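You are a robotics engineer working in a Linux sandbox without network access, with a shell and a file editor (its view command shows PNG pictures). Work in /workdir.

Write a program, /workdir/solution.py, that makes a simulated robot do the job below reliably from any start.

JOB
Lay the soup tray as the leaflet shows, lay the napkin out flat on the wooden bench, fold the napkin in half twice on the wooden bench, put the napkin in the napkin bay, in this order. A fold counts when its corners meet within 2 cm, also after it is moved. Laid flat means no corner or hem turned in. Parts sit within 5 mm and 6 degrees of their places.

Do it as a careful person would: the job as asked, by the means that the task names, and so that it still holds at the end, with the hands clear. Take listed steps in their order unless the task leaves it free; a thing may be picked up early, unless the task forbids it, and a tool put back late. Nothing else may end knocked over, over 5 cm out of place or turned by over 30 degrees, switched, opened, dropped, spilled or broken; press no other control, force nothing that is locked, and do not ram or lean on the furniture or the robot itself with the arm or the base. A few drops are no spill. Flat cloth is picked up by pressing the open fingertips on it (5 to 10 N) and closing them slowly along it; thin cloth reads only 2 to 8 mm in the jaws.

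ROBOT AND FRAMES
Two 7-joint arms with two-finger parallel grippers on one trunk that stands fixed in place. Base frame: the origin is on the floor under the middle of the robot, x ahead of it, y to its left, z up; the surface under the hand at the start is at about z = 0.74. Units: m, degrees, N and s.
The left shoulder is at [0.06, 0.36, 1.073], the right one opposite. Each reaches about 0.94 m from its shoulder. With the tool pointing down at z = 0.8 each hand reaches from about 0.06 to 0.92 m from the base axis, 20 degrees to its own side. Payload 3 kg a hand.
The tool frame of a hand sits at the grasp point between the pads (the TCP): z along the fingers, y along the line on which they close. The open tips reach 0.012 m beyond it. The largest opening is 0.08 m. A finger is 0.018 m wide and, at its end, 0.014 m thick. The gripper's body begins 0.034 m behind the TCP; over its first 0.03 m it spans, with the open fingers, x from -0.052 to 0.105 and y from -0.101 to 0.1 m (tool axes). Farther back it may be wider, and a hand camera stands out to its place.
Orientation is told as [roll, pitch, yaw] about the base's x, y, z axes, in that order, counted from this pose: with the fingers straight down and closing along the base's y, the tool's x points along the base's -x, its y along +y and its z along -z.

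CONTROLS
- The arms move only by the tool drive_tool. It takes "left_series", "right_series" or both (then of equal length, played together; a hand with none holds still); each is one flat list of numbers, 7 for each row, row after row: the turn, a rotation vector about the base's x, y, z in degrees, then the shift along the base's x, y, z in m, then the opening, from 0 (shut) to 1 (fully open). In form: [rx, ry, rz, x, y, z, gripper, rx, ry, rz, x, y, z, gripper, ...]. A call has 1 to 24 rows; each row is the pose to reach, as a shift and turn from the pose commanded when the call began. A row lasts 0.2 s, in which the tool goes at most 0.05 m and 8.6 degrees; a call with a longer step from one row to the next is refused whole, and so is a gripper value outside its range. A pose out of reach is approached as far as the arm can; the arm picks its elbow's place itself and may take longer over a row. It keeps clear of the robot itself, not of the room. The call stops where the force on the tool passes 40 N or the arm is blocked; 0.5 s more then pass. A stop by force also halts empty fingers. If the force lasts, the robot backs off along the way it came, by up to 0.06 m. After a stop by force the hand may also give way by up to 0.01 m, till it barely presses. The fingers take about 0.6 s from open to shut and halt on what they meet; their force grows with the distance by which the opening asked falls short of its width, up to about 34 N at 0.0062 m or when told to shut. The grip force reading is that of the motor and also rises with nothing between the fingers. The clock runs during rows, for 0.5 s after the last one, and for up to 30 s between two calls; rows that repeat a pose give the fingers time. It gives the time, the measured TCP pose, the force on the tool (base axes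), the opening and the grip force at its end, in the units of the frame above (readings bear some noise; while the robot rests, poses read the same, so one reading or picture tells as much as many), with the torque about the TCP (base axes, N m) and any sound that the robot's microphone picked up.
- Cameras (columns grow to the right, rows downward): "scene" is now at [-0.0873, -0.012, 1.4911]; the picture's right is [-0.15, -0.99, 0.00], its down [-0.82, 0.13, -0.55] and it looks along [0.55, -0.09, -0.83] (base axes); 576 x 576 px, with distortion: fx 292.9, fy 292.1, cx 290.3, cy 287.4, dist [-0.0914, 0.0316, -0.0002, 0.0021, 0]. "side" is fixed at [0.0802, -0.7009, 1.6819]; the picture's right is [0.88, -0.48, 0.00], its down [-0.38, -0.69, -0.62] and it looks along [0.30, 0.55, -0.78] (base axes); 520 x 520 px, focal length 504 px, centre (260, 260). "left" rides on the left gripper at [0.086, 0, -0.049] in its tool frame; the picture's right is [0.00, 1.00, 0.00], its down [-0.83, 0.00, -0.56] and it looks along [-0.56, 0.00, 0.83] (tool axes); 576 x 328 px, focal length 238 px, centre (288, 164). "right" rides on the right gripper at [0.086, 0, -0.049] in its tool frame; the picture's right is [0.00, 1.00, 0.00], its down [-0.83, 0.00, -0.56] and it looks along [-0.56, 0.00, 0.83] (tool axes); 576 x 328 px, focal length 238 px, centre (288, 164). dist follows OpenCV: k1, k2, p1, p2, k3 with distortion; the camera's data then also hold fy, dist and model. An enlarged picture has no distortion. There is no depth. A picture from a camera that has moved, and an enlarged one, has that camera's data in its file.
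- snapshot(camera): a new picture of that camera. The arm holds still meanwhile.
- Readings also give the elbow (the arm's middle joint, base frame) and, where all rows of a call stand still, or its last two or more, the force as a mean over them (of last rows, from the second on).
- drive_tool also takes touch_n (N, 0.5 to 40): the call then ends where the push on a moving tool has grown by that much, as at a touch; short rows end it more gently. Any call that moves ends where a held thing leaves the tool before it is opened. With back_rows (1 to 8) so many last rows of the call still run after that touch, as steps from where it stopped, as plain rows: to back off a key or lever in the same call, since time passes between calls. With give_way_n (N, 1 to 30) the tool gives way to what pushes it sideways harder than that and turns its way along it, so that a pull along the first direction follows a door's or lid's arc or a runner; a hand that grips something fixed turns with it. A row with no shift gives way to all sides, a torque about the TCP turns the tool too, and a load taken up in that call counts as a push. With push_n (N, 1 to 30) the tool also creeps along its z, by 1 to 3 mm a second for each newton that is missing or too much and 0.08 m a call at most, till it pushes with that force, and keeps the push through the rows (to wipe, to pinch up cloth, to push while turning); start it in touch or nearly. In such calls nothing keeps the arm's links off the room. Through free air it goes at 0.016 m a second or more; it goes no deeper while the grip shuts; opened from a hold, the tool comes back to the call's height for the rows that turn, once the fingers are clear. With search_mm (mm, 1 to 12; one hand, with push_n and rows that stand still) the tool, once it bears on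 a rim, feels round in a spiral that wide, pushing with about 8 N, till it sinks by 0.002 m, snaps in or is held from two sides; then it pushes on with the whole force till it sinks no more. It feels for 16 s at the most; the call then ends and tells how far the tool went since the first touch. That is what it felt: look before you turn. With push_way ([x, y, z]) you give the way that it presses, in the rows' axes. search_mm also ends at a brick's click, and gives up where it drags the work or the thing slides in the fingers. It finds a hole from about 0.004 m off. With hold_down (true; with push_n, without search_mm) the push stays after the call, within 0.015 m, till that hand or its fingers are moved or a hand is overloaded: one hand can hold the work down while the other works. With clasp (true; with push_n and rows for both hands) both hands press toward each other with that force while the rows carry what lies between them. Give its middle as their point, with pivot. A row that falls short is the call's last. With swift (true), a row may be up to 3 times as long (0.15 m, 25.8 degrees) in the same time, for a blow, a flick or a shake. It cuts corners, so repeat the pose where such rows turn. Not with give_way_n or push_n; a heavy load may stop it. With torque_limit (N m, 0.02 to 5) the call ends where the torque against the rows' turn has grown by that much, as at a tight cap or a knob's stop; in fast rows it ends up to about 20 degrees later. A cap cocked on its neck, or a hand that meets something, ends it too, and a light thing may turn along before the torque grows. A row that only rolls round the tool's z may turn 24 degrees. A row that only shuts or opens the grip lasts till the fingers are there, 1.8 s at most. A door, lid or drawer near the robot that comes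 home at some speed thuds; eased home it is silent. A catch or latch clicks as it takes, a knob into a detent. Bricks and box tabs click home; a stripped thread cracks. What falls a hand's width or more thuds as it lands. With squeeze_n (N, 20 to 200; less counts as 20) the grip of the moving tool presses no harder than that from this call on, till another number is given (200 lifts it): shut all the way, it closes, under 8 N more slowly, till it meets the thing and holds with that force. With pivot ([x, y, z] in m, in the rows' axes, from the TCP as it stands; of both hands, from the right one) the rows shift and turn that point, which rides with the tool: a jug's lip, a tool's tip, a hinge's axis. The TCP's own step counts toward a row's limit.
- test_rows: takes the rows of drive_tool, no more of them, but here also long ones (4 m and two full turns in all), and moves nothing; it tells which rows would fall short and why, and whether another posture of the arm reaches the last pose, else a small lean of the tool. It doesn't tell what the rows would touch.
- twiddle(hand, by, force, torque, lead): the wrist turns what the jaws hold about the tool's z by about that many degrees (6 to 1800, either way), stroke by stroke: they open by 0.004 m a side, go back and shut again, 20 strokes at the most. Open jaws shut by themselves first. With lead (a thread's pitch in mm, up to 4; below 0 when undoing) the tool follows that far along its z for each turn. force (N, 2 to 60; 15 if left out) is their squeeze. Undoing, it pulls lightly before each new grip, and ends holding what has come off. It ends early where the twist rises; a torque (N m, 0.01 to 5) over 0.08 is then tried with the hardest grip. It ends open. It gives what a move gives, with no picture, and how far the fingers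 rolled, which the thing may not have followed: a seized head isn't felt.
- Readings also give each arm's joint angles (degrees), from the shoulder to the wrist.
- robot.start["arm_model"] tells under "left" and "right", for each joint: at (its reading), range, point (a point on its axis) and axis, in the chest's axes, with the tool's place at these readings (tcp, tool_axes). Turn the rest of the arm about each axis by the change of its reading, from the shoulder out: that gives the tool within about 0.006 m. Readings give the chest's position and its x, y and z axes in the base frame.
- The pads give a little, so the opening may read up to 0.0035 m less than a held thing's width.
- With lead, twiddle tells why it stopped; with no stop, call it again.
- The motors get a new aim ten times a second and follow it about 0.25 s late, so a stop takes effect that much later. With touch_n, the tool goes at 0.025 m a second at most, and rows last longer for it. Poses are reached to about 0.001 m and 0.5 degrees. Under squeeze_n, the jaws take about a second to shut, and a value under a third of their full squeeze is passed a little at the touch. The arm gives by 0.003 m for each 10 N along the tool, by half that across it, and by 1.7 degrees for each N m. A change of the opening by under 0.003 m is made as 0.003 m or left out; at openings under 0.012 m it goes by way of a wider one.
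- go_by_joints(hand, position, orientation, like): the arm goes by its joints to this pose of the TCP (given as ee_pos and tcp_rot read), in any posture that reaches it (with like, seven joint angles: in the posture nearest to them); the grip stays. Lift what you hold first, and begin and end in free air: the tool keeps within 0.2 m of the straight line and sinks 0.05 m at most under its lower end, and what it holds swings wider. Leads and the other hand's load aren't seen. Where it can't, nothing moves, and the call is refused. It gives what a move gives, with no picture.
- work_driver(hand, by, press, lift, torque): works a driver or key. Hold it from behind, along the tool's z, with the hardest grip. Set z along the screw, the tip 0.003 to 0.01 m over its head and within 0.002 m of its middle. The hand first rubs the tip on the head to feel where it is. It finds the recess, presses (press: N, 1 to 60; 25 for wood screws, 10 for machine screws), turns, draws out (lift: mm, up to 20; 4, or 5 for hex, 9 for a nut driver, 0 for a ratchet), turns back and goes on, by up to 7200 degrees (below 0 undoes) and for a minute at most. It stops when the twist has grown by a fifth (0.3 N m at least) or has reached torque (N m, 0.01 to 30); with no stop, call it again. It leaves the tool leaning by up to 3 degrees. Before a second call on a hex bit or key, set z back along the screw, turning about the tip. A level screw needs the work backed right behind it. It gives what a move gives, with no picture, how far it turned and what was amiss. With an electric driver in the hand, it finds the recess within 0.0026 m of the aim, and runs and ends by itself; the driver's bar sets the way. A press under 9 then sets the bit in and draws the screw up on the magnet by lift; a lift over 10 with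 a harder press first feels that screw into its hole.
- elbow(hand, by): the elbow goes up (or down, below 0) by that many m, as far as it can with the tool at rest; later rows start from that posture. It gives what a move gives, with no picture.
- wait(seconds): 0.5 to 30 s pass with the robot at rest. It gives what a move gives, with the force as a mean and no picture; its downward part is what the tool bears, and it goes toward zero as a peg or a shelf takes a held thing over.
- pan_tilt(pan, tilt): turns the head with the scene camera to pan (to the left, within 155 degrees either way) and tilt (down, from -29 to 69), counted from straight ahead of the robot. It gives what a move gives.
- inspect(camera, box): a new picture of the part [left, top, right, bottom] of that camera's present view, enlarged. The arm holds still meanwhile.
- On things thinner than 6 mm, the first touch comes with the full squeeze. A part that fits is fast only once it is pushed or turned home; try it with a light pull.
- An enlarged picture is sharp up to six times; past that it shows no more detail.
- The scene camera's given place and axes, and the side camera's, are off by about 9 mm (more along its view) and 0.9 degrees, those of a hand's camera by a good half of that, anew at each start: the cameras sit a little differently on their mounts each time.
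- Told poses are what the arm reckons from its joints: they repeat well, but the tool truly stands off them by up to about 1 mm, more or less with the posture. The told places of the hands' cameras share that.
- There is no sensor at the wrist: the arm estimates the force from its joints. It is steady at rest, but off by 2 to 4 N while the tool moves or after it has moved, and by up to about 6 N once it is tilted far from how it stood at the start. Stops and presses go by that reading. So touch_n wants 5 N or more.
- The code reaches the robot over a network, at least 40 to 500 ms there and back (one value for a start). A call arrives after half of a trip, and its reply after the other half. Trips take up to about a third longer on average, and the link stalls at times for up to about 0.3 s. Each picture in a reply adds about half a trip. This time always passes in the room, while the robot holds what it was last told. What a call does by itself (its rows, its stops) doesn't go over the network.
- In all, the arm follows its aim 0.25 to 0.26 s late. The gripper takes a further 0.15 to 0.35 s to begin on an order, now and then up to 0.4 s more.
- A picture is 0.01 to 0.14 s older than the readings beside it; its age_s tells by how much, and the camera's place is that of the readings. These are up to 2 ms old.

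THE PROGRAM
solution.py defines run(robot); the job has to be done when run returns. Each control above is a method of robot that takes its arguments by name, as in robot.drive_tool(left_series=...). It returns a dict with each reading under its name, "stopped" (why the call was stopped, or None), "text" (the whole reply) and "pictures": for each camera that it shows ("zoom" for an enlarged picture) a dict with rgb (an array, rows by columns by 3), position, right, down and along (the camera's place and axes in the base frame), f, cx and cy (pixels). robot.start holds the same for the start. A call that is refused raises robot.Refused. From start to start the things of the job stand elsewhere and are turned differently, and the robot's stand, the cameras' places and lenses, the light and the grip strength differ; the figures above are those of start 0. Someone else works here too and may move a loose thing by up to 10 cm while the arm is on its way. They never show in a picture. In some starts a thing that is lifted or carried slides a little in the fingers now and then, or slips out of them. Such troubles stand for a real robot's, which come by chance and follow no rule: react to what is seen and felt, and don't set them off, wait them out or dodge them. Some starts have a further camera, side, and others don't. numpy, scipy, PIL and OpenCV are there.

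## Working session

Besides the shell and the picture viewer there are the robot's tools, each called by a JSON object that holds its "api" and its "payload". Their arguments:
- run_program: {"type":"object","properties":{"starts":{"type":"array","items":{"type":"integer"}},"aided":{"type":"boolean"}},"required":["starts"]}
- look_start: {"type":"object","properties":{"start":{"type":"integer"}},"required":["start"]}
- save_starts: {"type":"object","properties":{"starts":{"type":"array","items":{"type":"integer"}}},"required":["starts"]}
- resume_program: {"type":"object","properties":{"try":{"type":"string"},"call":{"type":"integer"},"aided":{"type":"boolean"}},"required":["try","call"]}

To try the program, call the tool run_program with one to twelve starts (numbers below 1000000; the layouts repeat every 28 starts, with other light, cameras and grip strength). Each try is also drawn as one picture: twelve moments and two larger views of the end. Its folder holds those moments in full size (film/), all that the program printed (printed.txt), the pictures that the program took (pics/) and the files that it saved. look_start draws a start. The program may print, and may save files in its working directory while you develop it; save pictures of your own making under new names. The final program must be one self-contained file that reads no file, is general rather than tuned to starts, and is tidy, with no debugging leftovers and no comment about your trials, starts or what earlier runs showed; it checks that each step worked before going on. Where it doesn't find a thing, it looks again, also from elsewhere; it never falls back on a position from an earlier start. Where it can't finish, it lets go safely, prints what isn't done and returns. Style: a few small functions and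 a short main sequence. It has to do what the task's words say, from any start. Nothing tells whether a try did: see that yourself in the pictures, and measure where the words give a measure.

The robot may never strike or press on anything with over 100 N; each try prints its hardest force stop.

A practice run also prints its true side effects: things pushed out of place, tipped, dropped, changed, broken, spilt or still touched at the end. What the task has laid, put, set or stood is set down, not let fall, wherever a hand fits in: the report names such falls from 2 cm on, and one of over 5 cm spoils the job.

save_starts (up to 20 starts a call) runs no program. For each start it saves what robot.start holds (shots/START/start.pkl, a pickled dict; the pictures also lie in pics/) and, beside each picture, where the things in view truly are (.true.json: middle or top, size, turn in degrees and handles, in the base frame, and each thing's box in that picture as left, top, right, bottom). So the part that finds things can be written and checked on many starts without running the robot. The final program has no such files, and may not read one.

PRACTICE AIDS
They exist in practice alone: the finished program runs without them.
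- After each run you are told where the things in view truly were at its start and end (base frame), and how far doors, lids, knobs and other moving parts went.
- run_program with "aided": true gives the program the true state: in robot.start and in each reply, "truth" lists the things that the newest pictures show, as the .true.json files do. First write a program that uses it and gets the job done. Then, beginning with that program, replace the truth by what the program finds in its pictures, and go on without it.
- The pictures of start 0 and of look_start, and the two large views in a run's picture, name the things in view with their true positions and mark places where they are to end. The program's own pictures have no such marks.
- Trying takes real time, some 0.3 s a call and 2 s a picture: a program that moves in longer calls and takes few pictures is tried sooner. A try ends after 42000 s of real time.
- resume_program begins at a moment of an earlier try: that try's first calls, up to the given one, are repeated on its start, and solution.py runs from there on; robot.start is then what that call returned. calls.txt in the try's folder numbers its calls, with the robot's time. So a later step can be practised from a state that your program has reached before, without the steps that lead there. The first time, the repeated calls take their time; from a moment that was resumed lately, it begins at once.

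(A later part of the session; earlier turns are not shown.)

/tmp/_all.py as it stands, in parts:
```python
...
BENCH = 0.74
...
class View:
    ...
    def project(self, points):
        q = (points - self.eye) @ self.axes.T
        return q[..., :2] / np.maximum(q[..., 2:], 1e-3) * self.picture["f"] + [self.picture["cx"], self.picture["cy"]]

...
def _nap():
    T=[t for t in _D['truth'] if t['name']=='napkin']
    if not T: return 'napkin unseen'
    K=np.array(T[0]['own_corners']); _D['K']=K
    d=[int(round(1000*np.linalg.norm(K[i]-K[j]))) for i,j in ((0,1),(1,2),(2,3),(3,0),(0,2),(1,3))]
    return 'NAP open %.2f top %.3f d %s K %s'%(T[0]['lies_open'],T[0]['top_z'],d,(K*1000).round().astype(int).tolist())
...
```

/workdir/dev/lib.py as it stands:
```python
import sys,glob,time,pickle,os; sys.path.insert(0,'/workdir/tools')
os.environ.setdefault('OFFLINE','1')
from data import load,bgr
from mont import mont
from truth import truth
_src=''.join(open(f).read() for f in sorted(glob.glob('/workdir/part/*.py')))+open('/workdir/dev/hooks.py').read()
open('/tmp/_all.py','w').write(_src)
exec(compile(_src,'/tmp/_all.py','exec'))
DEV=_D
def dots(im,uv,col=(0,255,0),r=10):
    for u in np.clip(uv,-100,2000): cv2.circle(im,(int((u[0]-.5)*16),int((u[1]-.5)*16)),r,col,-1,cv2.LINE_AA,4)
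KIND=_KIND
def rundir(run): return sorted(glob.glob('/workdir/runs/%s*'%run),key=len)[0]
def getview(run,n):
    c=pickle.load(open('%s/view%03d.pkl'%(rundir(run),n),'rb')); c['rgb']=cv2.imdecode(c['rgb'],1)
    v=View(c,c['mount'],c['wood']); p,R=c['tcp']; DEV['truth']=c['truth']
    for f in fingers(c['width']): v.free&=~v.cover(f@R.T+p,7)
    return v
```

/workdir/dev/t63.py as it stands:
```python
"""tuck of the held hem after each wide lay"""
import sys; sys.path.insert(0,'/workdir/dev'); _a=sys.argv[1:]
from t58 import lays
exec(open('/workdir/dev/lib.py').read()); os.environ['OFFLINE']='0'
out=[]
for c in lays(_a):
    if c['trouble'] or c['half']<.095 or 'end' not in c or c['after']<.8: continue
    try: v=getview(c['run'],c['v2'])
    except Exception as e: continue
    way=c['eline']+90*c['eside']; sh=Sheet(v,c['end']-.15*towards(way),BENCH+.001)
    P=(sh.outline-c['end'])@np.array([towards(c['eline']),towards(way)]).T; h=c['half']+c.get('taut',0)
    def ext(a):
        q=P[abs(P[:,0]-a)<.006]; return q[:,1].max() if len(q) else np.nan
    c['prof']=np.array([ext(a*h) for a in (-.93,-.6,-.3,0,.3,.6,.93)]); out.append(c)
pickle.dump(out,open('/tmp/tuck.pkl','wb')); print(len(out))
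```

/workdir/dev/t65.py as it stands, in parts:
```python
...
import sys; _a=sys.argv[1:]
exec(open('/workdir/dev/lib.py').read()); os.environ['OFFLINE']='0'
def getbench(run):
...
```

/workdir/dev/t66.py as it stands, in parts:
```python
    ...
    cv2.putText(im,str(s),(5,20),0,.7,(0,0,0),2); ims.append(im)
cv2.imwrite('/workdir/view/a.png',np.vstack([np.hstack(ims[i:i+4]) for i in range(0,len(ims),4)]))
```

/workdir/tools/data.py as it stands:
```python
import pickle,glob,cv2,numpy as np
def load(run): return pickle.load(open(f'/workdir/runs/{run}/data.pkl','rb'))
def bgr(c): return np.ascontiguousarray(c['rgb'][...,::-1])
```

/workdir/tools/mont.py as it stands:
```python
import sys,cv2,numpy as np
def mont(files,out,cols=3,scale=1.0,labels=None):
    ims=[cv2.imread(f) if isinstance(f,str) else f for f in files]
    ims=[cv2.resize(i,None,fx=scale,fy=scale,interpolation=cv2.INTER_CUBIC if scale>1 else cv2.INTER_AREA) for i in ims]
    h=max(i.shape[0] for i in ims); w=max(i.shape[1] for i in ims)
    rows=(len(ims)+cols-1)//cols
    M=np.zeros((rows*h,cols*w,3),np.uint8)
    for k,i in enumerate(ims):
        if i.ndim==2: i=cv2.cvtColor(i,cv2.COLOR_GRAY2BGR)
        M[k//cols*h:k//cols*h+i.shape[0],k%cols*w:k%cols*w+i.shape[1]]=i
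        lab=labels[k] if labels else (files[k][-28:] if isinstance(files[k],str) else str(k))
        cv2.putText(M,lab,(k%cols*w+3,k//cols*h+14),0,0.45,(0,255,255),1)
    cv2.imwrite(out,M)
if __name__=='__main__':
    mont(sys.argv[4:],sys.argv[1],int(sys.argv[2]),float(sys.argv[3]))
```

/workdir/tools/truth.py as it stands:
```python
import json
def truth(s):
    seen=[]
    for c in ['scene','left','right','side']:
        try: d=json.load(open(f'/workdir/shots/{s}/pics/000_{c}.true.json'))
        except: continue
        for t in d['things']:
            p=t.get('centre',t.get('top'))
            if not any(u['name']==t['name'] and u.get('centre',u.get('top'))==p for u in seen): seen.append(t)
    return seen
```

```bash
cd /workdir; python tools/seq.py 103 | sed -E 's/2H\(sc[0-9.]+ //g; s/v[0-9]+:0?//g' | cut -c1-1000; python dev/t56.py 103 | cut -c1-400; python dev/t63.py 103; python dev/t64.py | head -12
```

```text
start25 .32 1H .42 L54 s1 w134 c0 .37 L34 s-1 w166 c2 .50 L78 s-1 w149 c1 .53 L62 s-1 w175 c1 .83 L71 s1 w218 c1 .84 L80 s-1 w249 c1 .98 L80 s1 w280 c2 .87 L68 s-1 w242 c1 .98 L79 s1 w275 c2 .95 L80 s-1 w277 c2 1.01 **S0 t=820 [302,306,299,303,428,427] .52 **S1 t=876 [2,305,4,301,304,302] .26 **S2 t=917 [1,4,4,2,3,1] .17 **S3 t=983 [1,6,4,3,7,3] !the napkin did not come to lie w .16 1H .23 L72 s-1 w152 c1 .36 L86 s1 w154 c1 .44 L91 s-1 w138 c0 !miss .44 L87 s-1 w175 c0 .52
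start32 .28 1H .36 1H .40 L50 s-1 w231 c0 .70 L0 s-1 w253 c2 1.02 **S0 t=291 [299,307,303,301,426,429] .52 **S1 t=340 [303,2,303,4,303,303] .26 **S2 t=385 [16,3,6,17,17,3] .25 **S3 t=459 [30,26,3,22,23,25] DONE .24 1H !miss .24 1H .38 1H .31 L69 s-1 w215 c1 .42 L70 s1 w130 c1 .36 L54 s-1 w177 c0 .42 L85 s1 w285 c1 .51 L69 s1 w281 c2 .61 L19 s-1 w156 c1 .79 L73 s-1 w158 c1 .85 L49 s1 w265 c2 1.01 L50 s1 w281 c2 1.02 L70 s-1 w277 c2 .96
start33 .34 1H !get .34 1H .36 1H .30 L79 s-1 w238 c0 .78 L35 s1 w266 c2 1.00 **S0 t=320 [293,304,305,302,426,425] .52 **S1 t=382 [15,303,3,301,301,303] .26 **S2 t=429 [11,9,1,6,5,9] .22 **S3 t=493 [11,11,1,7,8,10] DONE .21 1H .55 L36 s-1 w156 c1 .87 L52 s1 w237 c2 .99 L40 s-1 w279 c2 1.01 **S0 t=843 [303,305,305,299,432,424] .52 **S1 t=910 [8,305,8,299,306,298] .26 **S2 t=956 [11,10,6,8,3,5] .23 **S3 t=1021 [8,9,6,8,5,6] DONE
start35 .28 1H .34 L86 s-1 w169 c1 .64 L8 s-1 w167 c2 .73 L0 s-1 w276 c2 1.02 !the napkin's corner is turned un 1.02 L49 s1 w276 c2 1.01 !the napkin's corner is turned un 1.02 L51 s1 w281 c2 .83 L49 s1 w276 c2 1.01 **S0 t=666 [303,298,308,298,427,427] .52 **S1 t=717 [303,3,306,2,304,305] .34 **S2 t=765 [167,3,35,166,167,33] !uneven .33 L0 s-1 w121 c2 .39 L4 s1 w124 c1 .52 L64 s-1 w186 c1 .77 L4 s-1 w258 c1 1.02 L49 s-1 w278 c2 1.02
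start39 .36 1H !miss .37 1H .55 L92 s-1 w223 c1 !carry .52 L92 s-1 w246 c1 .87 L88 s1 w280 c2 .96 L68 s1 w272 c2 .97 L69 s-1 w275 c2 .93 L0 s-1 w191 c1 .93 1H .31 L61 s1 w168 c0 .31 L80 s-1 w205 c0 .47 L82 s-1 w223 c0 .59 L6 s-1 w160 c1 .77 1H .32 1H .29 1H .42 L16 s-1 w130 c0 .61 L79 s-1 w137 c1 .59 L73 s1 w173 c2 !the fingers met something hard .59 L71 s1 w174 c2 .65 L69 s1 w175 c2 .67
start40 .28 1H .38 1H .29 1H .36 L59 s1 w164 c1 .84 L47 s-1 w281 c2 1.03 **S0 t=342 [302,303,301,304,427,429] .53 **S1 t=400 [5,303,9,302,301,304] .26 **S2 t=446 [5,31,34,35,30,31] .21 **S3 t=516 [1,26,36,40,26,40] DONE .20 1H .42 L30 s1 w209 c0 .65 L56 s-1 w279 c2 1.03 **S0 t=764 [303,304,298,303,434,420] .52 **S1 t=823 [299,7,278,30,305,273] .27 **S2 t=872 [8,9,34,30,8,31] .22 **S3 t=941 [5,9,38,36,9,36] DONE
start41 .34 1H .49 L38 s1 w233 c1 .85 L78 s-1 w226 c2 .91 L0 s-1 w274 c2 1.00 L89 s-1 w274 c2 1.02 **S0 t=424 [304,303,303,303,429,429] .51 **S1 t=483 [4,303,4,304,302,305] .26 **S2 t=525 [57,18,3,47,45,15] .21 **S3 t=592 [38,20,2,33,32,19] DONE .20 1H .46 1H .41 L43 s-1 w204 c0 .60 L91 s-1 w170 c0 .84 L90 s-1 w184 c0 .96 L-1 s-1 w270 c2 .99 L87 s-1 w269 c2 .93 L0 s-1 w268 c2 .97 L91 s-1 w268 c2 .96
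start44 .26 1H .28 L94 s1 w171 c1 .41 L52 s1 w152 c0 .39 L60 s1 w201 c0 .40 1H .54 L36 s-1 w176 c0 .85 L2 s-1 w272 c2 .86 L38 s1 w282 c2 .98 L58 s1 w272 c2 .97 L61 s-1 w279 c2 1.01 L60 s1 w275 c2 1.01 **S0 t=911 [298,306,303,305,426,430] .52 **S1 t=971 [6,305,1,306,306,305] .26 **S2 t=1021 [7,13,1,14,13,13] .22 **S3 t=1086 [5,9,4,16,12,13] DONE
start46 .38 1H .34 L43 s1 w142 c0 .44 1H .40 L42 s1 w143 c0 .35 L70 s1 w220 c0 .34 L78 s-1 w271 c0 .44 L103 s1 w203 c0 .45 L55 s1 w170 c0 .60 L59 s1 w193 c1 .65 L48 s-1 w144 c2 .58 L9 s1 w248 c2 1.01 L59 s1 w276 c2 1.01 L59 s1 w277 c2 .75 L66 s1 w277 c2 1.03 **S0 t=1078 [305,302,302,302,432,424] .52 **S1 t=1129 [5,304,8,304,309,299] .26 **S2 t=1170 [5,11,10,11,10,7] .24 **S3 t=1227 [2,5,7,5,4,4] DONE
start48 .30 1H .39 1H .47 L95 s-1 w174 c0 .46 L16 s-1 w171 c0 .46 L83 s-1 w147 c0 .77 L-1 s-1 w157 c0 .90 L6 s-1 w271 c2 1.01 !the napkin's corner is turned un 1.01 L49 s1 w276 c2 1.01 **S0 t=618 [299,306,303,296,430,420] .53 **S1 t=676 [6,305,20,286,304,287] .26 **S2 t=723 [5,18,15,26,18,24] .23 **S3 t=785 [3,7,19,23,6,20] DONE .22 1H !miss .22 1H .17 1H !miss .16 1H !miss .16 1H !miss .15 1H .28 L69 s-1 w129 c2 !miss .28 L72 s-1 w130 c1 .33 L95 s-1 w185 c1 .34 1H .38 1H .52 L87 s-1 w168 c0 .60
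start49 .28 1H .44 L-7 s-1 w131 c1 .83 L3 s-1 w248 c2 .99 **S0 t=271 [304,303,301,283,426,416] .51 **S1 t=338 [303,3,295,47,302,296] .26 **S2 t=384 [22,21,48,44,20,28] .24 **S3 t=458 [7,9,23,19,16,20] DONE .23 1H .45 L65 s-1 w140 c1 .64 L0 s-1 w239 c1 .99 L80 s1 w280 c2 1.02 **S0 t=790 [305,305,303,306,433,429] .53 **S1 t=849 [6,303,5,305,308,300] .27 **S2 t=894 [7,3,7,2,8,6] .21 **S3 t=967 [2,6,5,3,8,2] DONE
start50 .33 1H .37 L8 s-1 w138 c0 .45 L90 s-1 w154 c1 .39 1H .32 L68 s-1 w242 c0 .49 L101 s1 w239 c1 .86 L71 s1 w275 c2 1.01 L69 s1 w280 c2 1.02 L69 s1 w281 c2 .76 L74 s1 w280 c2 1.01 L69 s-1 w282 c2 .99 !the napkin's corner is turned un .99 L67 s-1 w276 c2 .99 !the napkin's corner is turned un 1.00 L69 s1 w280 c2 .76 L69 s1 w277 c2 1.01 L70 s1 w280 c2 1.01 L69 s1 w279 c2 .75
25 K0:g6,z3 | | | | S0@820 S1=4 S2=4 S3=7
32 K0:g5,z15 | S0@291 S1=4 S2=17 S3=30 K3:g31,z1 K0:g1,z8 | | K1:g6,z7 |
33 K0:g3,z13 | S0@320 S1=15 S2=11 S3=11 K0:g4,z13 | K0:g6,z8 | S0@843 S1=8 S2=11 S3=9
35 K1:g13,z1 U !under | K1:g13,z1 U !under | OVER K1:g11,z15 U+ K1:g10,z10 U+ K1:g4,z4 | S0@666 S1=3 S2=167 K1:g8,z12 U+ K1:g2,z4 K3:g13,z1 U+ K3:g12,z1 U+ K3:g13,z1 | K3:g7,z1 |
39 K3:g5,z19 | K3:g4,z19 |
40 | S0@342 S1=9 S2=35 S3=40 | S0@764 S1=30 S2=34 S3=38
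41 | | S0@424 S1=4 S2=57 S3=38 K0:g4,z9 K3:g23,z6 | K3:g4,z15 | K0:g6,z6 K3:g1,z8 | K3:g2,z8 |
44 K3:g8,z12 U+ K3:g7,z8 U+ K3:g2,z3 | | | | S0@911 S1=6 S2=14 S3=16
46 K3:g12,z3 U+ K3:g13,z1 U+ K3:g15,z1 | K3:g8,z1 U+ K3:g14,z1 U+ K3:g14,z1 | OVER K3:g11,z7 U+ K3:g4,z2 | S0@1078 S1=8 S2=11 S3=7
48 K3:g12,z1 U !under | | S0@618 S1=20 S2=26 S3=23
49 | S0@271 S1=47 S2=48 S3=23 | | S0@790 S1=6 S2=8 S3=8
50 K3:g19,z21 K1:g6,z15 | K3:g19,z21 K1:g4,z15 | OVER K0:g6,z3 K3:g6,z1 | K3:g11,z1 U !under | K1:g9,z1 U+ K1:g4,z1 K3:g11,z1 U !under | OVER K3:g19,z15 K1:g3,z8 | K3:g18,z16 K1:g4,z8 | OVER
55
side -1 L45-65 full                n  9 tuck>9: 0.00  end short(<-14) R 0.11 L 0.11 flat 0.78 median prof [7. 4. 3. 4. 4. 5. 8.]
side -1 L75-85 narrow              n  4 tuck>9: 0.00  end short(<-14) R 0.25 L 0.00 flat 0.25 median prof [-3. -1.  3.  4.  5.  7.  9.]
side -1 L85-120 full               n  7 tuck>9: 0.43  end short(<-14) R 0.14 L 0.14 flat 0.43 median prof [ 6.  0. -7. -1.  2.  3.  3.]
side 1 L45-65 full                 n  9 tuck>9: 0.00  end short(<-14) R 0.00 L 0.11 flat 0.78 median prof [8. 5. 3. 4. 5. 5. 8.]
side 1 L65-75 full                 n  9 tuck>9: 0.11  end short(<-14) R 0.00 L 0.00 flat 0.78 median prof [9. 6. 5. 6. 7. 6. 7.]
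taut 0 0.002                       n  4 tuck>9: 0.25  end short(<-14) R 0.00 L 0.25 flat 0.00 median prof [ 1. -1. -1. -2. -2. -2. -6.]
taut 0.002 0.004                   n 15 tuck>9: 0.00  end short(<-14) R 0.07 L 0.07 flat 0.60 median prof [7. 3. 4. 5. 6. 8. 8.]
taut 0.004 0.007                   n 21 tuck>9: 0.14  end short(<-14) R 0.05 L 0.05 flat 0.71 median prof [8. 5. 3. 2. 4. 6. 8.]
taut 0.007 0.015                   n  8 tuck>9: 0.25  end short(<-14) R 0.12 L 0.00 flat 0.50 median prof [8. 1. 1. 0. 1. 1. 3.]
taut 0.015 1                       n  6 tuck>9: 0.17  end short(<-14) R 0.17 L 0.00 flat 0.67 median prof [6. 6. 3. 2. 2. 4. 7.]
final half 0 0.13                  n  8 tuck>9: 0.12  end short(<-14) R 0.12 L 0.00 flat 0.00 median prof [1. 1. 4. 5. 6. 7. 7.]
final half 0.138 0.141             n 12 tuck>9: 0.17  end short(<-14) R 0.25 L 0.00 flat 0.50 median prof [ 4. -1. -1. -3. -3.  2.  1.]
```

```bash
cd /workdir; for r in 083 087 089 092 095 101; do echo $r $(python dev/t56.py $r | grep -oE "S1=[0-9-]+( S2=[0-9-]+)?( S3=[0-9-]+)?" | sed 's/S[123]=//g; s/ /,/g' | tr '\n' ' '); done; for s in 32 35 40 41 48 49; do echo "== $s"; grep -E "^(STAGE|fold 1|strip|quarter|laid)|  (face|turned|draped|open|pinched|hang) |  zoom|cornerzoom" runs/103_start$s/log.txt | awk '/^STAGE 0/{n++; f=1} f{print} /^STAGE 3/{f=0}' | sed -E 's/NAP open [0-9.]+ top [0-9.]+ //; s/ K \[\[.*//' | head -19 | tr '\n' '|' | cut -c1-1150; echo; done
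```

```text
083 33,31,11 27,36,28 8,9,8 6,14,11 5,44,18 29,27,22 25,24,23 8,16,17 9,11,6 12,9,10 9,10,6 21,24,16 19,87 10,16,17 15,24,34 24,25,17
087
089 8,8,99 10,13,29 18,17,19 7,10,28 6,24,36
092 7,7,9 4,8,29 9,19,18 8,90 5 19,19,11 51,59,24 10,9,11 64,71,72 12,9,16
095 9,5,8 8,8,15 12,23,23 8,12,14 25,24,26 24,23,26 25,24,22 18 22,30,17 3,12,12 10,14,13 2,8,10 12,17,25 13,30,25
101 9,47,39 6,9,10 17,13,15 5,12,10 6,10 7,27 48 5,22,9
== 32
STAGE 0 t=291 d [299, 307, 303, 301, 426, 429]|fold 1 ([0.5106 0.3705] 51.08 1 0.1408) 0 ([0.51 0.3034] 90 1 0.1408) 2.565 last ([0.6499 0.252] 50 -1 0.1452)|  pinched (0.002 0.002) d [302, 265, 307, 261, 402, 402]|  hang (0.002 0.002) d [298, 20, 305, 25, 303, 301]|  draped (0.002 0.002) d [304, 3, 303, 5, 303, 304]|  open (0.046 0.046) d [303, 2, 303, 4, 303, 303]|  zoom 28|strip [0.3047 0.1486 0.306 0.1512] 0.5164|STAGE 1 t=340 d [303, 2, 303, 4, 303, 303]|  zoom 30|  face (0.0026 0.08) d [301, 2, 306, 20, 300, 307]|  turned (0.0022 0.08) d [52, 2, 23, 50, 52, 21]|  open (0.0462 0.08) d [17, 2, 7, 18, 17, 5]|  zoom 32|quarter [0.1528 0.1515 0.1513 0.1475] 0.259|STAGE 2 t=385 d [16, 3, 6, 17, 17, 3]|  zoom 34|  face (0.0062 0.08) d [45, 11, 14, 34, 40, 23]|  open (0.0458 0.08) d [54, 34, 6, 30, 30, 35]|

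== 35
STAGE 0 t=666 d [303, 298, 308, 298, 427, 427]|fold 1 ([0.4958 0.2498] 49.71 1 0.1401) 0 ([0.51 0.2933] 90 1 0.1401) 1.74 last ([0.4201 0.3197] 50 1 0.1426)|  pinched (0.002 0.002) d [304, 260, 309, 261, 404, 401]|  hang (0.002 0.002) d [302, 15, 308, 19, 306, 305]|  draped (0.002 0.002) d [303, 4, 306, 2, 304, 305]|  open (0.046 0.046) d [303, 3, 306, 2, 304, 305]|  zoom 59|strip [0.3049 0.1491 0.304 0.1531] 0.5154|STAGE 1 t=717 d [303, 3, 306, 2, 304, 305]|  zoom 61|  face (0.002 0.0801) d [290, 3, 291, 12, 290, 291]|  turned (0.002 0.0801) d [167, 3, 72, 127, 167, 71]|  open (0.046 0.0801) d [167, 3, 35, 166, 167, 33]|  zoom 63|quarter [0.2455 0.2048 0.217 0.1883] 0.3375|STAGE 2 t=765 d [167, 3, 35, 166, 167, 33]|  pinched (0.0022 0.004) d [164, 4, 41, 133, 162, 40]|  hang (0.0022 0.0022) d [178, 48, 147, 175, 187, 183]|  pinched (0.0024 0.0022) d [154, 57, 136, 178, 147, 190]|

== 40
STAGE 0 t=342 d [302, 303, 301, 304, 427, 429]|fold 1 ([0.5115 0.3702] 48.63 1 0.1415) 0 ([0.51 0.3306] 90 1 0.1415) 4.31 last ([0.6499 0.2492] 50 -1 0.1442)|  pinched (0.002 0.002) d [263, 304, 260, 306, 401, 402]|  hang (0.002 0.002) d [2, 296, 39, 302, 298, 300]|  draped (0.002 0.002) d [6, 303, 9, 301, 300, 304]|  open (0.0461 0.0461) d [5, 303, 9, 302, 301, 304]|  zoom 29|strip [0.3069 0.155 0.3076 0.1514] 0.53|STAGE 1 t=400 d [5, 303, 9, 302, 301, 304]|  zoom 31|  face (0.0023 0.08) d [6, 305, 19, 304, 302, 307]|  turned (0.0023 0.08) d [5, 51, 57, 45, 50, 41]|  open (0.0464 0.08) d [5, 36, 41, 40, 36, 36]|  zoom 33|quarter [0.1555 0.1527 0.1507 0.1488] 0.2591|STAGE 2 t=446 d [5, 31, 34, 35, 30, 31]|  zoom 35|  face (0.0035 0.08) d [7, 21, 31, 34, 19, 29]|  open (0.0464 0.08) d [8, 31, 40, 38, 28, 33]|

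== 41
STAGE 0 t=424 d [304, 303, 303, 303, 429, 429]|fold 1 ([0.5199 0.3896] 90.78 -1 0.1397) 2.425 ([0.51 0.3612] 90 1 0.1397) 5.817 last ([0.6245 0.3962] 90 -1 0.1369)|  pinched (0.002 0.002) d [265, 305, 265, 305, 403, 405]|  hang (0.002 0.002) d [16, 304, 22, 302, 302, 306]|  draped (0.002 0.002) d [4, 303, 4, 305, 303, 305]|  open (0.0461 0.0461) d [4, 303, 4, 304, 302, 305]|  zoom 40|strip [0.3032 0.15 0.3041 0.152] 0.5139|STAGE 1 t=483 d [4, 303, 4, 304, 302, 305]|  zoom 42|  face (0.0026 0.0801) d [10, 304, 4, 305, 302, 307]|  turned (0.0026 0.0801) d [33, 30, 3, 45, 44, 28]|  open (0.0456 0.0801) d [53, 21, 3, 42, 40, 18]|  zoom 44|quarter [0.1596 0.1492 0.1545 0.1503] 0.2628|STAGE 2 t=525 d [57, 18, 3, 47, 45, 15]|  zoom 46|  face (0.0043 0.0801) d [56, 18, 8, 43, 39, 15]|  open (0.0461 0.0801) d [45, 18, 4, 38, 35, 16]|

== 48
STAGE 0 t=618 d [299, 306, 303, 296, 430, 420]|fold 1 ([0.5331 0.3236] 52.36 1 0.1391) 0 ([0.51 0.3291] 90 1 0.1391) 3.069 last ([0.4451 0.3905] 50 1 0.1453)|  pinched (0.0022 0.0022) d [260, 307, 261, 299, 404, 395]|  hang (0.0022 0.002) d [5, 305, 20, 288, 302, 291]|  draped (0.0022 0.002) d [6, 305, 20, 286, 304, 287]|  open (0.0462 0.046) d [6, 305, 20, 286, 304, 287]|  zoom 43|strip [0.3037 0.1551 0.3052 0.1539] 0.5261|STAGE 1 t=676 d [6, 305, 20, 286, 304, 287]|  zoom 45|  face (0.0022 0.0801) d [6, 307, 19, 289, 306, 290]|  turned (0.0022 0.0801) d [5, 49, 29, 30, 49, 28]|  open (0.0462 0.0801) d [5, 18, 11, 25, 19, 24]|  zoom 47|quarter [0.1521 0.149 0.1528 0.1542] 0.2596|STAGE 2 t=723 d [5, 18, 15, 26, 18, 24]|  zoom 49|  face (0.0033 0.0801) d [5, 23, 20, 23, 21, 22]|  open (0.0464 0.0801) d [1, 20, 20, 26, 20, 25]|

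== 49
STAGE 0 t=271 d [304, 303, 301, 283, 426, 416]|fold 1 ([0.4767 0.4125] 80.17 1 0.1386) 0.6512 ([0.51 0.3616] 90 1 0.1386) 6.31 last ([0.6577 0.3705] 80 -1 0.1429)|  pinched (0.002 0.002) d [306, 269, 302, 252, 408, 393]|  hang (0.002 0.002) d [305, 9, 297, 24, 301, 301]|  draped (0.002 0.002) d [303, 2, 296, 47, 302, 298]|  open (0.0461 0.0461) d [303, 3, 295, 47, 302, 296]|  zoom 25|strip [0.3084 0.1491 0.2991 0.1506] 0.5096|STAGE 1 t=338 d [303, 3, 295, 47, 302, 296]|  zoom 27|  face (0.0023 0.08) d [306, 10, 298, 45, 303, 302]|  turned (0.0023 0.08) d [35, 36, 54, 44, 39, 18]|  open (0.0461 0.08) d [25, 21, 47, 44, 21, 27]|  zoom 29|quarter [0.1529 0.1554 0.1508 0.1501] 0.2601|STAGE 2 t=384 d [22, 21, 48, 44, 20, 28]|  zoom 31|  face (0.0032 0.08) d [11, 13, 51, 46, 23, 49]|  open (0.0461 0.08) d [10, 12, 27, 20, 21, 22]|
```

```bash
cd /workdir; cat > dev/t67.py <<'E'
"""raw views with true corners: t67.py width run:view ..."""
import sys; _a=sys.argv[1:]
exec(open('/workdir/dev/lib.py').read()); W=int(_a[0]); ims=[]
for t in _a[1:]:
    run,n=t.split(':'); v=getview(run,int(n)); K=np.array([x for x in DEV['truth'] if x['name']=='napkin'][0]['own_corners'])
    im=np.ascontiguousarray(v.picture['rgb'][...,::-1]); uv=v.project(K); s=min(W/im.shape[1],W*.8/im.shape[0]); im=cv2.resize(im,None,fx=s,fy=s,interpolation=cv2.INTER_AREA if s<1 else cv2.INTER_CUBIC)
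    for j,u in enumerate(uv*s): cv2.circle(im,(int(u[0]),int(u[1])),4+j,[(0,255,255),(255,255,0),(255,0,255),(0,255,0)][j],1)
    cv2.putText(im,t.split('start')[1]+' z'+','.join('%d'%(1000*(k[2]-BENCH)+.5) for k in K),(3,14),0,0.5,(0,255,255))
    o=np.zeros((int(W*.8)+1,W+1,3),np.uint8); o[:im.shape[0],:im.shape[1]]=im; ims.append(o)
n=1750//W
while len(ims)%n and len(ims)>n: ims.append(np.zeros_like(ims[0]))
cv2.imwrite('/workdir/view/a.png',np.vstack([np.hstack(ims[i:i+n]) for i in range(0,len(ims),n)]))
E
P=103_start; python dev/t67.py 430 ${P}40:29 ${P}40:31 ${P}40:33 ${P}40:35 ${P}41:40 ${P}41:42 ${P}41:44 ${P}41:46 ${P}35:61 ${P}35:63 ${P}48:43 ${P}49:25
```

```text
(no output)
```

View /workdir/view/a.png

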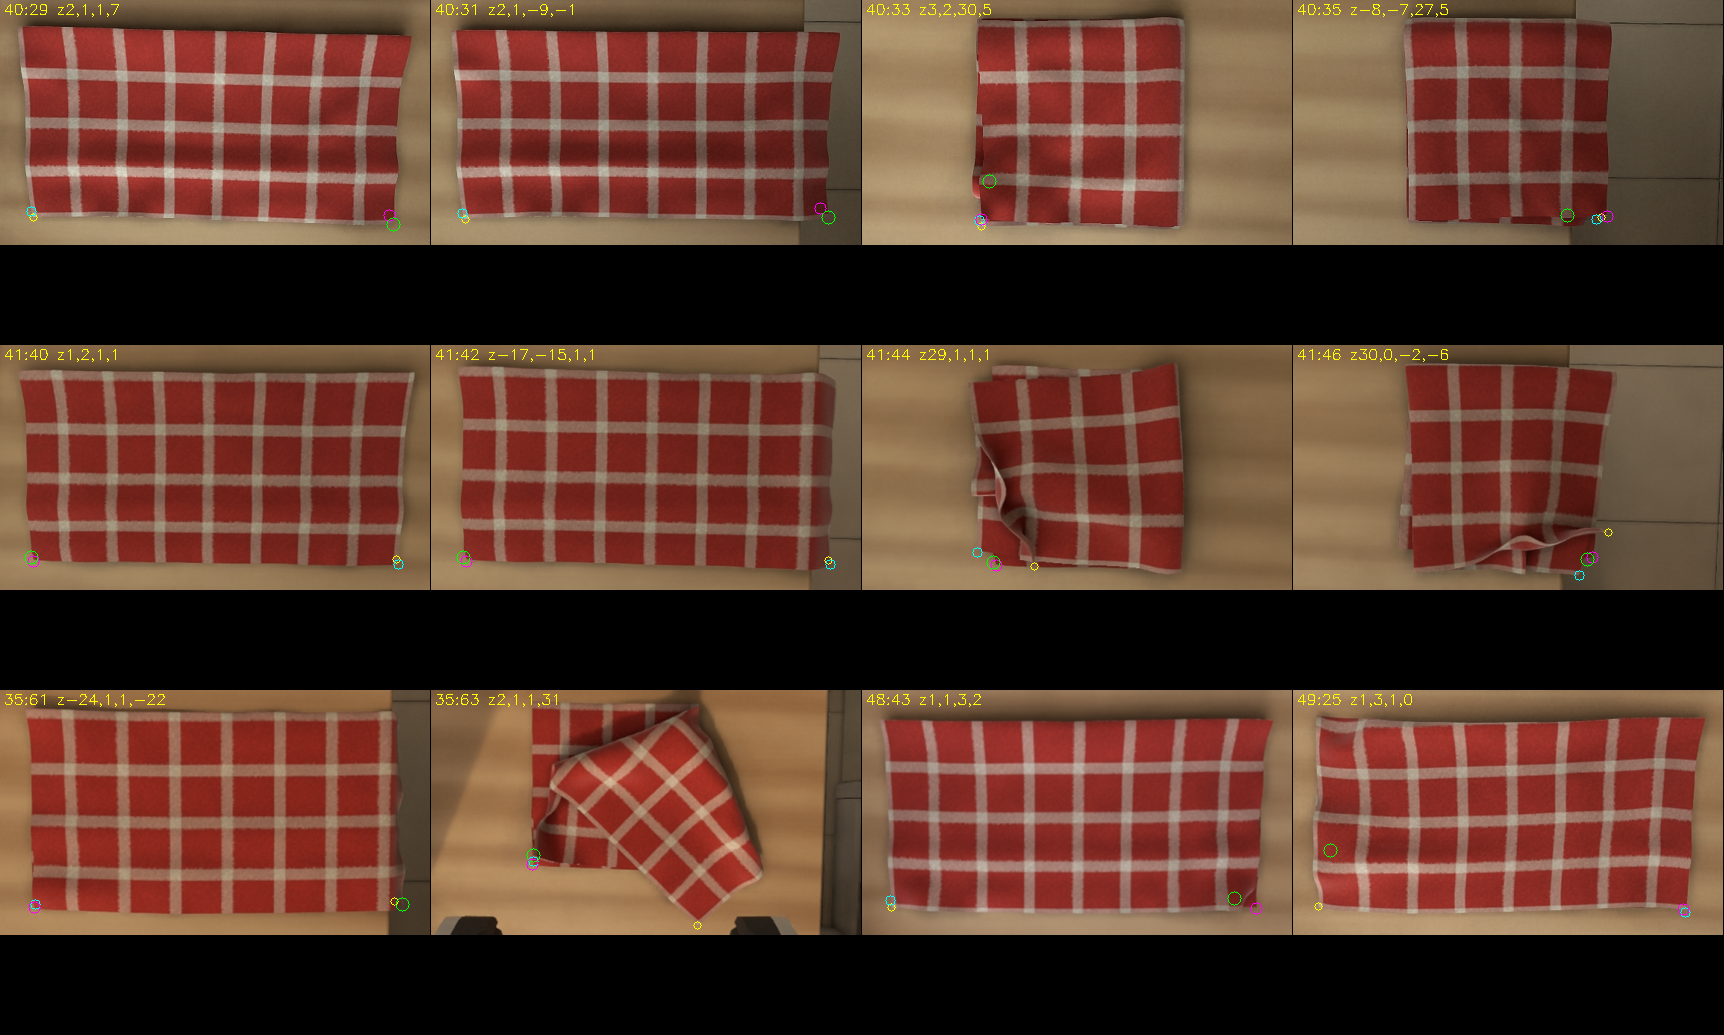

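```bash
cd /workdir; ls -t dev/exp | head -30 | tr '\n' ' '; grep -l -i "aside" dev/exp/* | tr '\n' ' '
```

```text
e200.py e100.py e99.py e98.py e97.py e96.py e94.py e93.py e91.py e90.py e87.py e86.py e84.py e82.py e79.py e78.py e77.py e76.py e75.py e74.py e71.py e70.py e69.py e62.py e61.py e59.py e58.py prim3.py e57.py e55.py dev/exp/e62.py dev/exp/e94.py 
```

```bash
cd /workdir; for d in $(grep -l "  turned " runs/0[5-9]*/log.txt runs/10*/log.txt 2>/dev/null | xargs -n1 dirname); do a=$(grep -m1 -oE "JUT, ASIDE = [0-9., ]+" $d/solution.py); echo "${d#runs/} $a"; done | awk '{k=substr($1,1,3); v[k]=$5" "$6; n[k]++} END{for(k in v) print k,n[k],v[k]}' | sort | tr '\n' ';'
```

```text
060 1 0.027, 0.062;063 1 0.027, 0.062;064 1 0.027, 0.062;065 1 0.027, 0.062;066 1 0.027, 0.062;067 1 0.027, 0.062;068 2 0.024, 0.055;072 5 0.024, 0.055;073 8 0.027, 0.047;079 1 0.025, 0.055;081 6 0.025, 0.055;083 9 0.025, 0.066;088 1 0.025, 0.066;089 3 0.025, 0.066;092 6 0.025, 0.066;094 1 0.025, 0.066;095 9 0.025, 0.066;097 1 0.025, 0.066;101 7 0.025, 0.066;103 10 0.025, 0.066;
```

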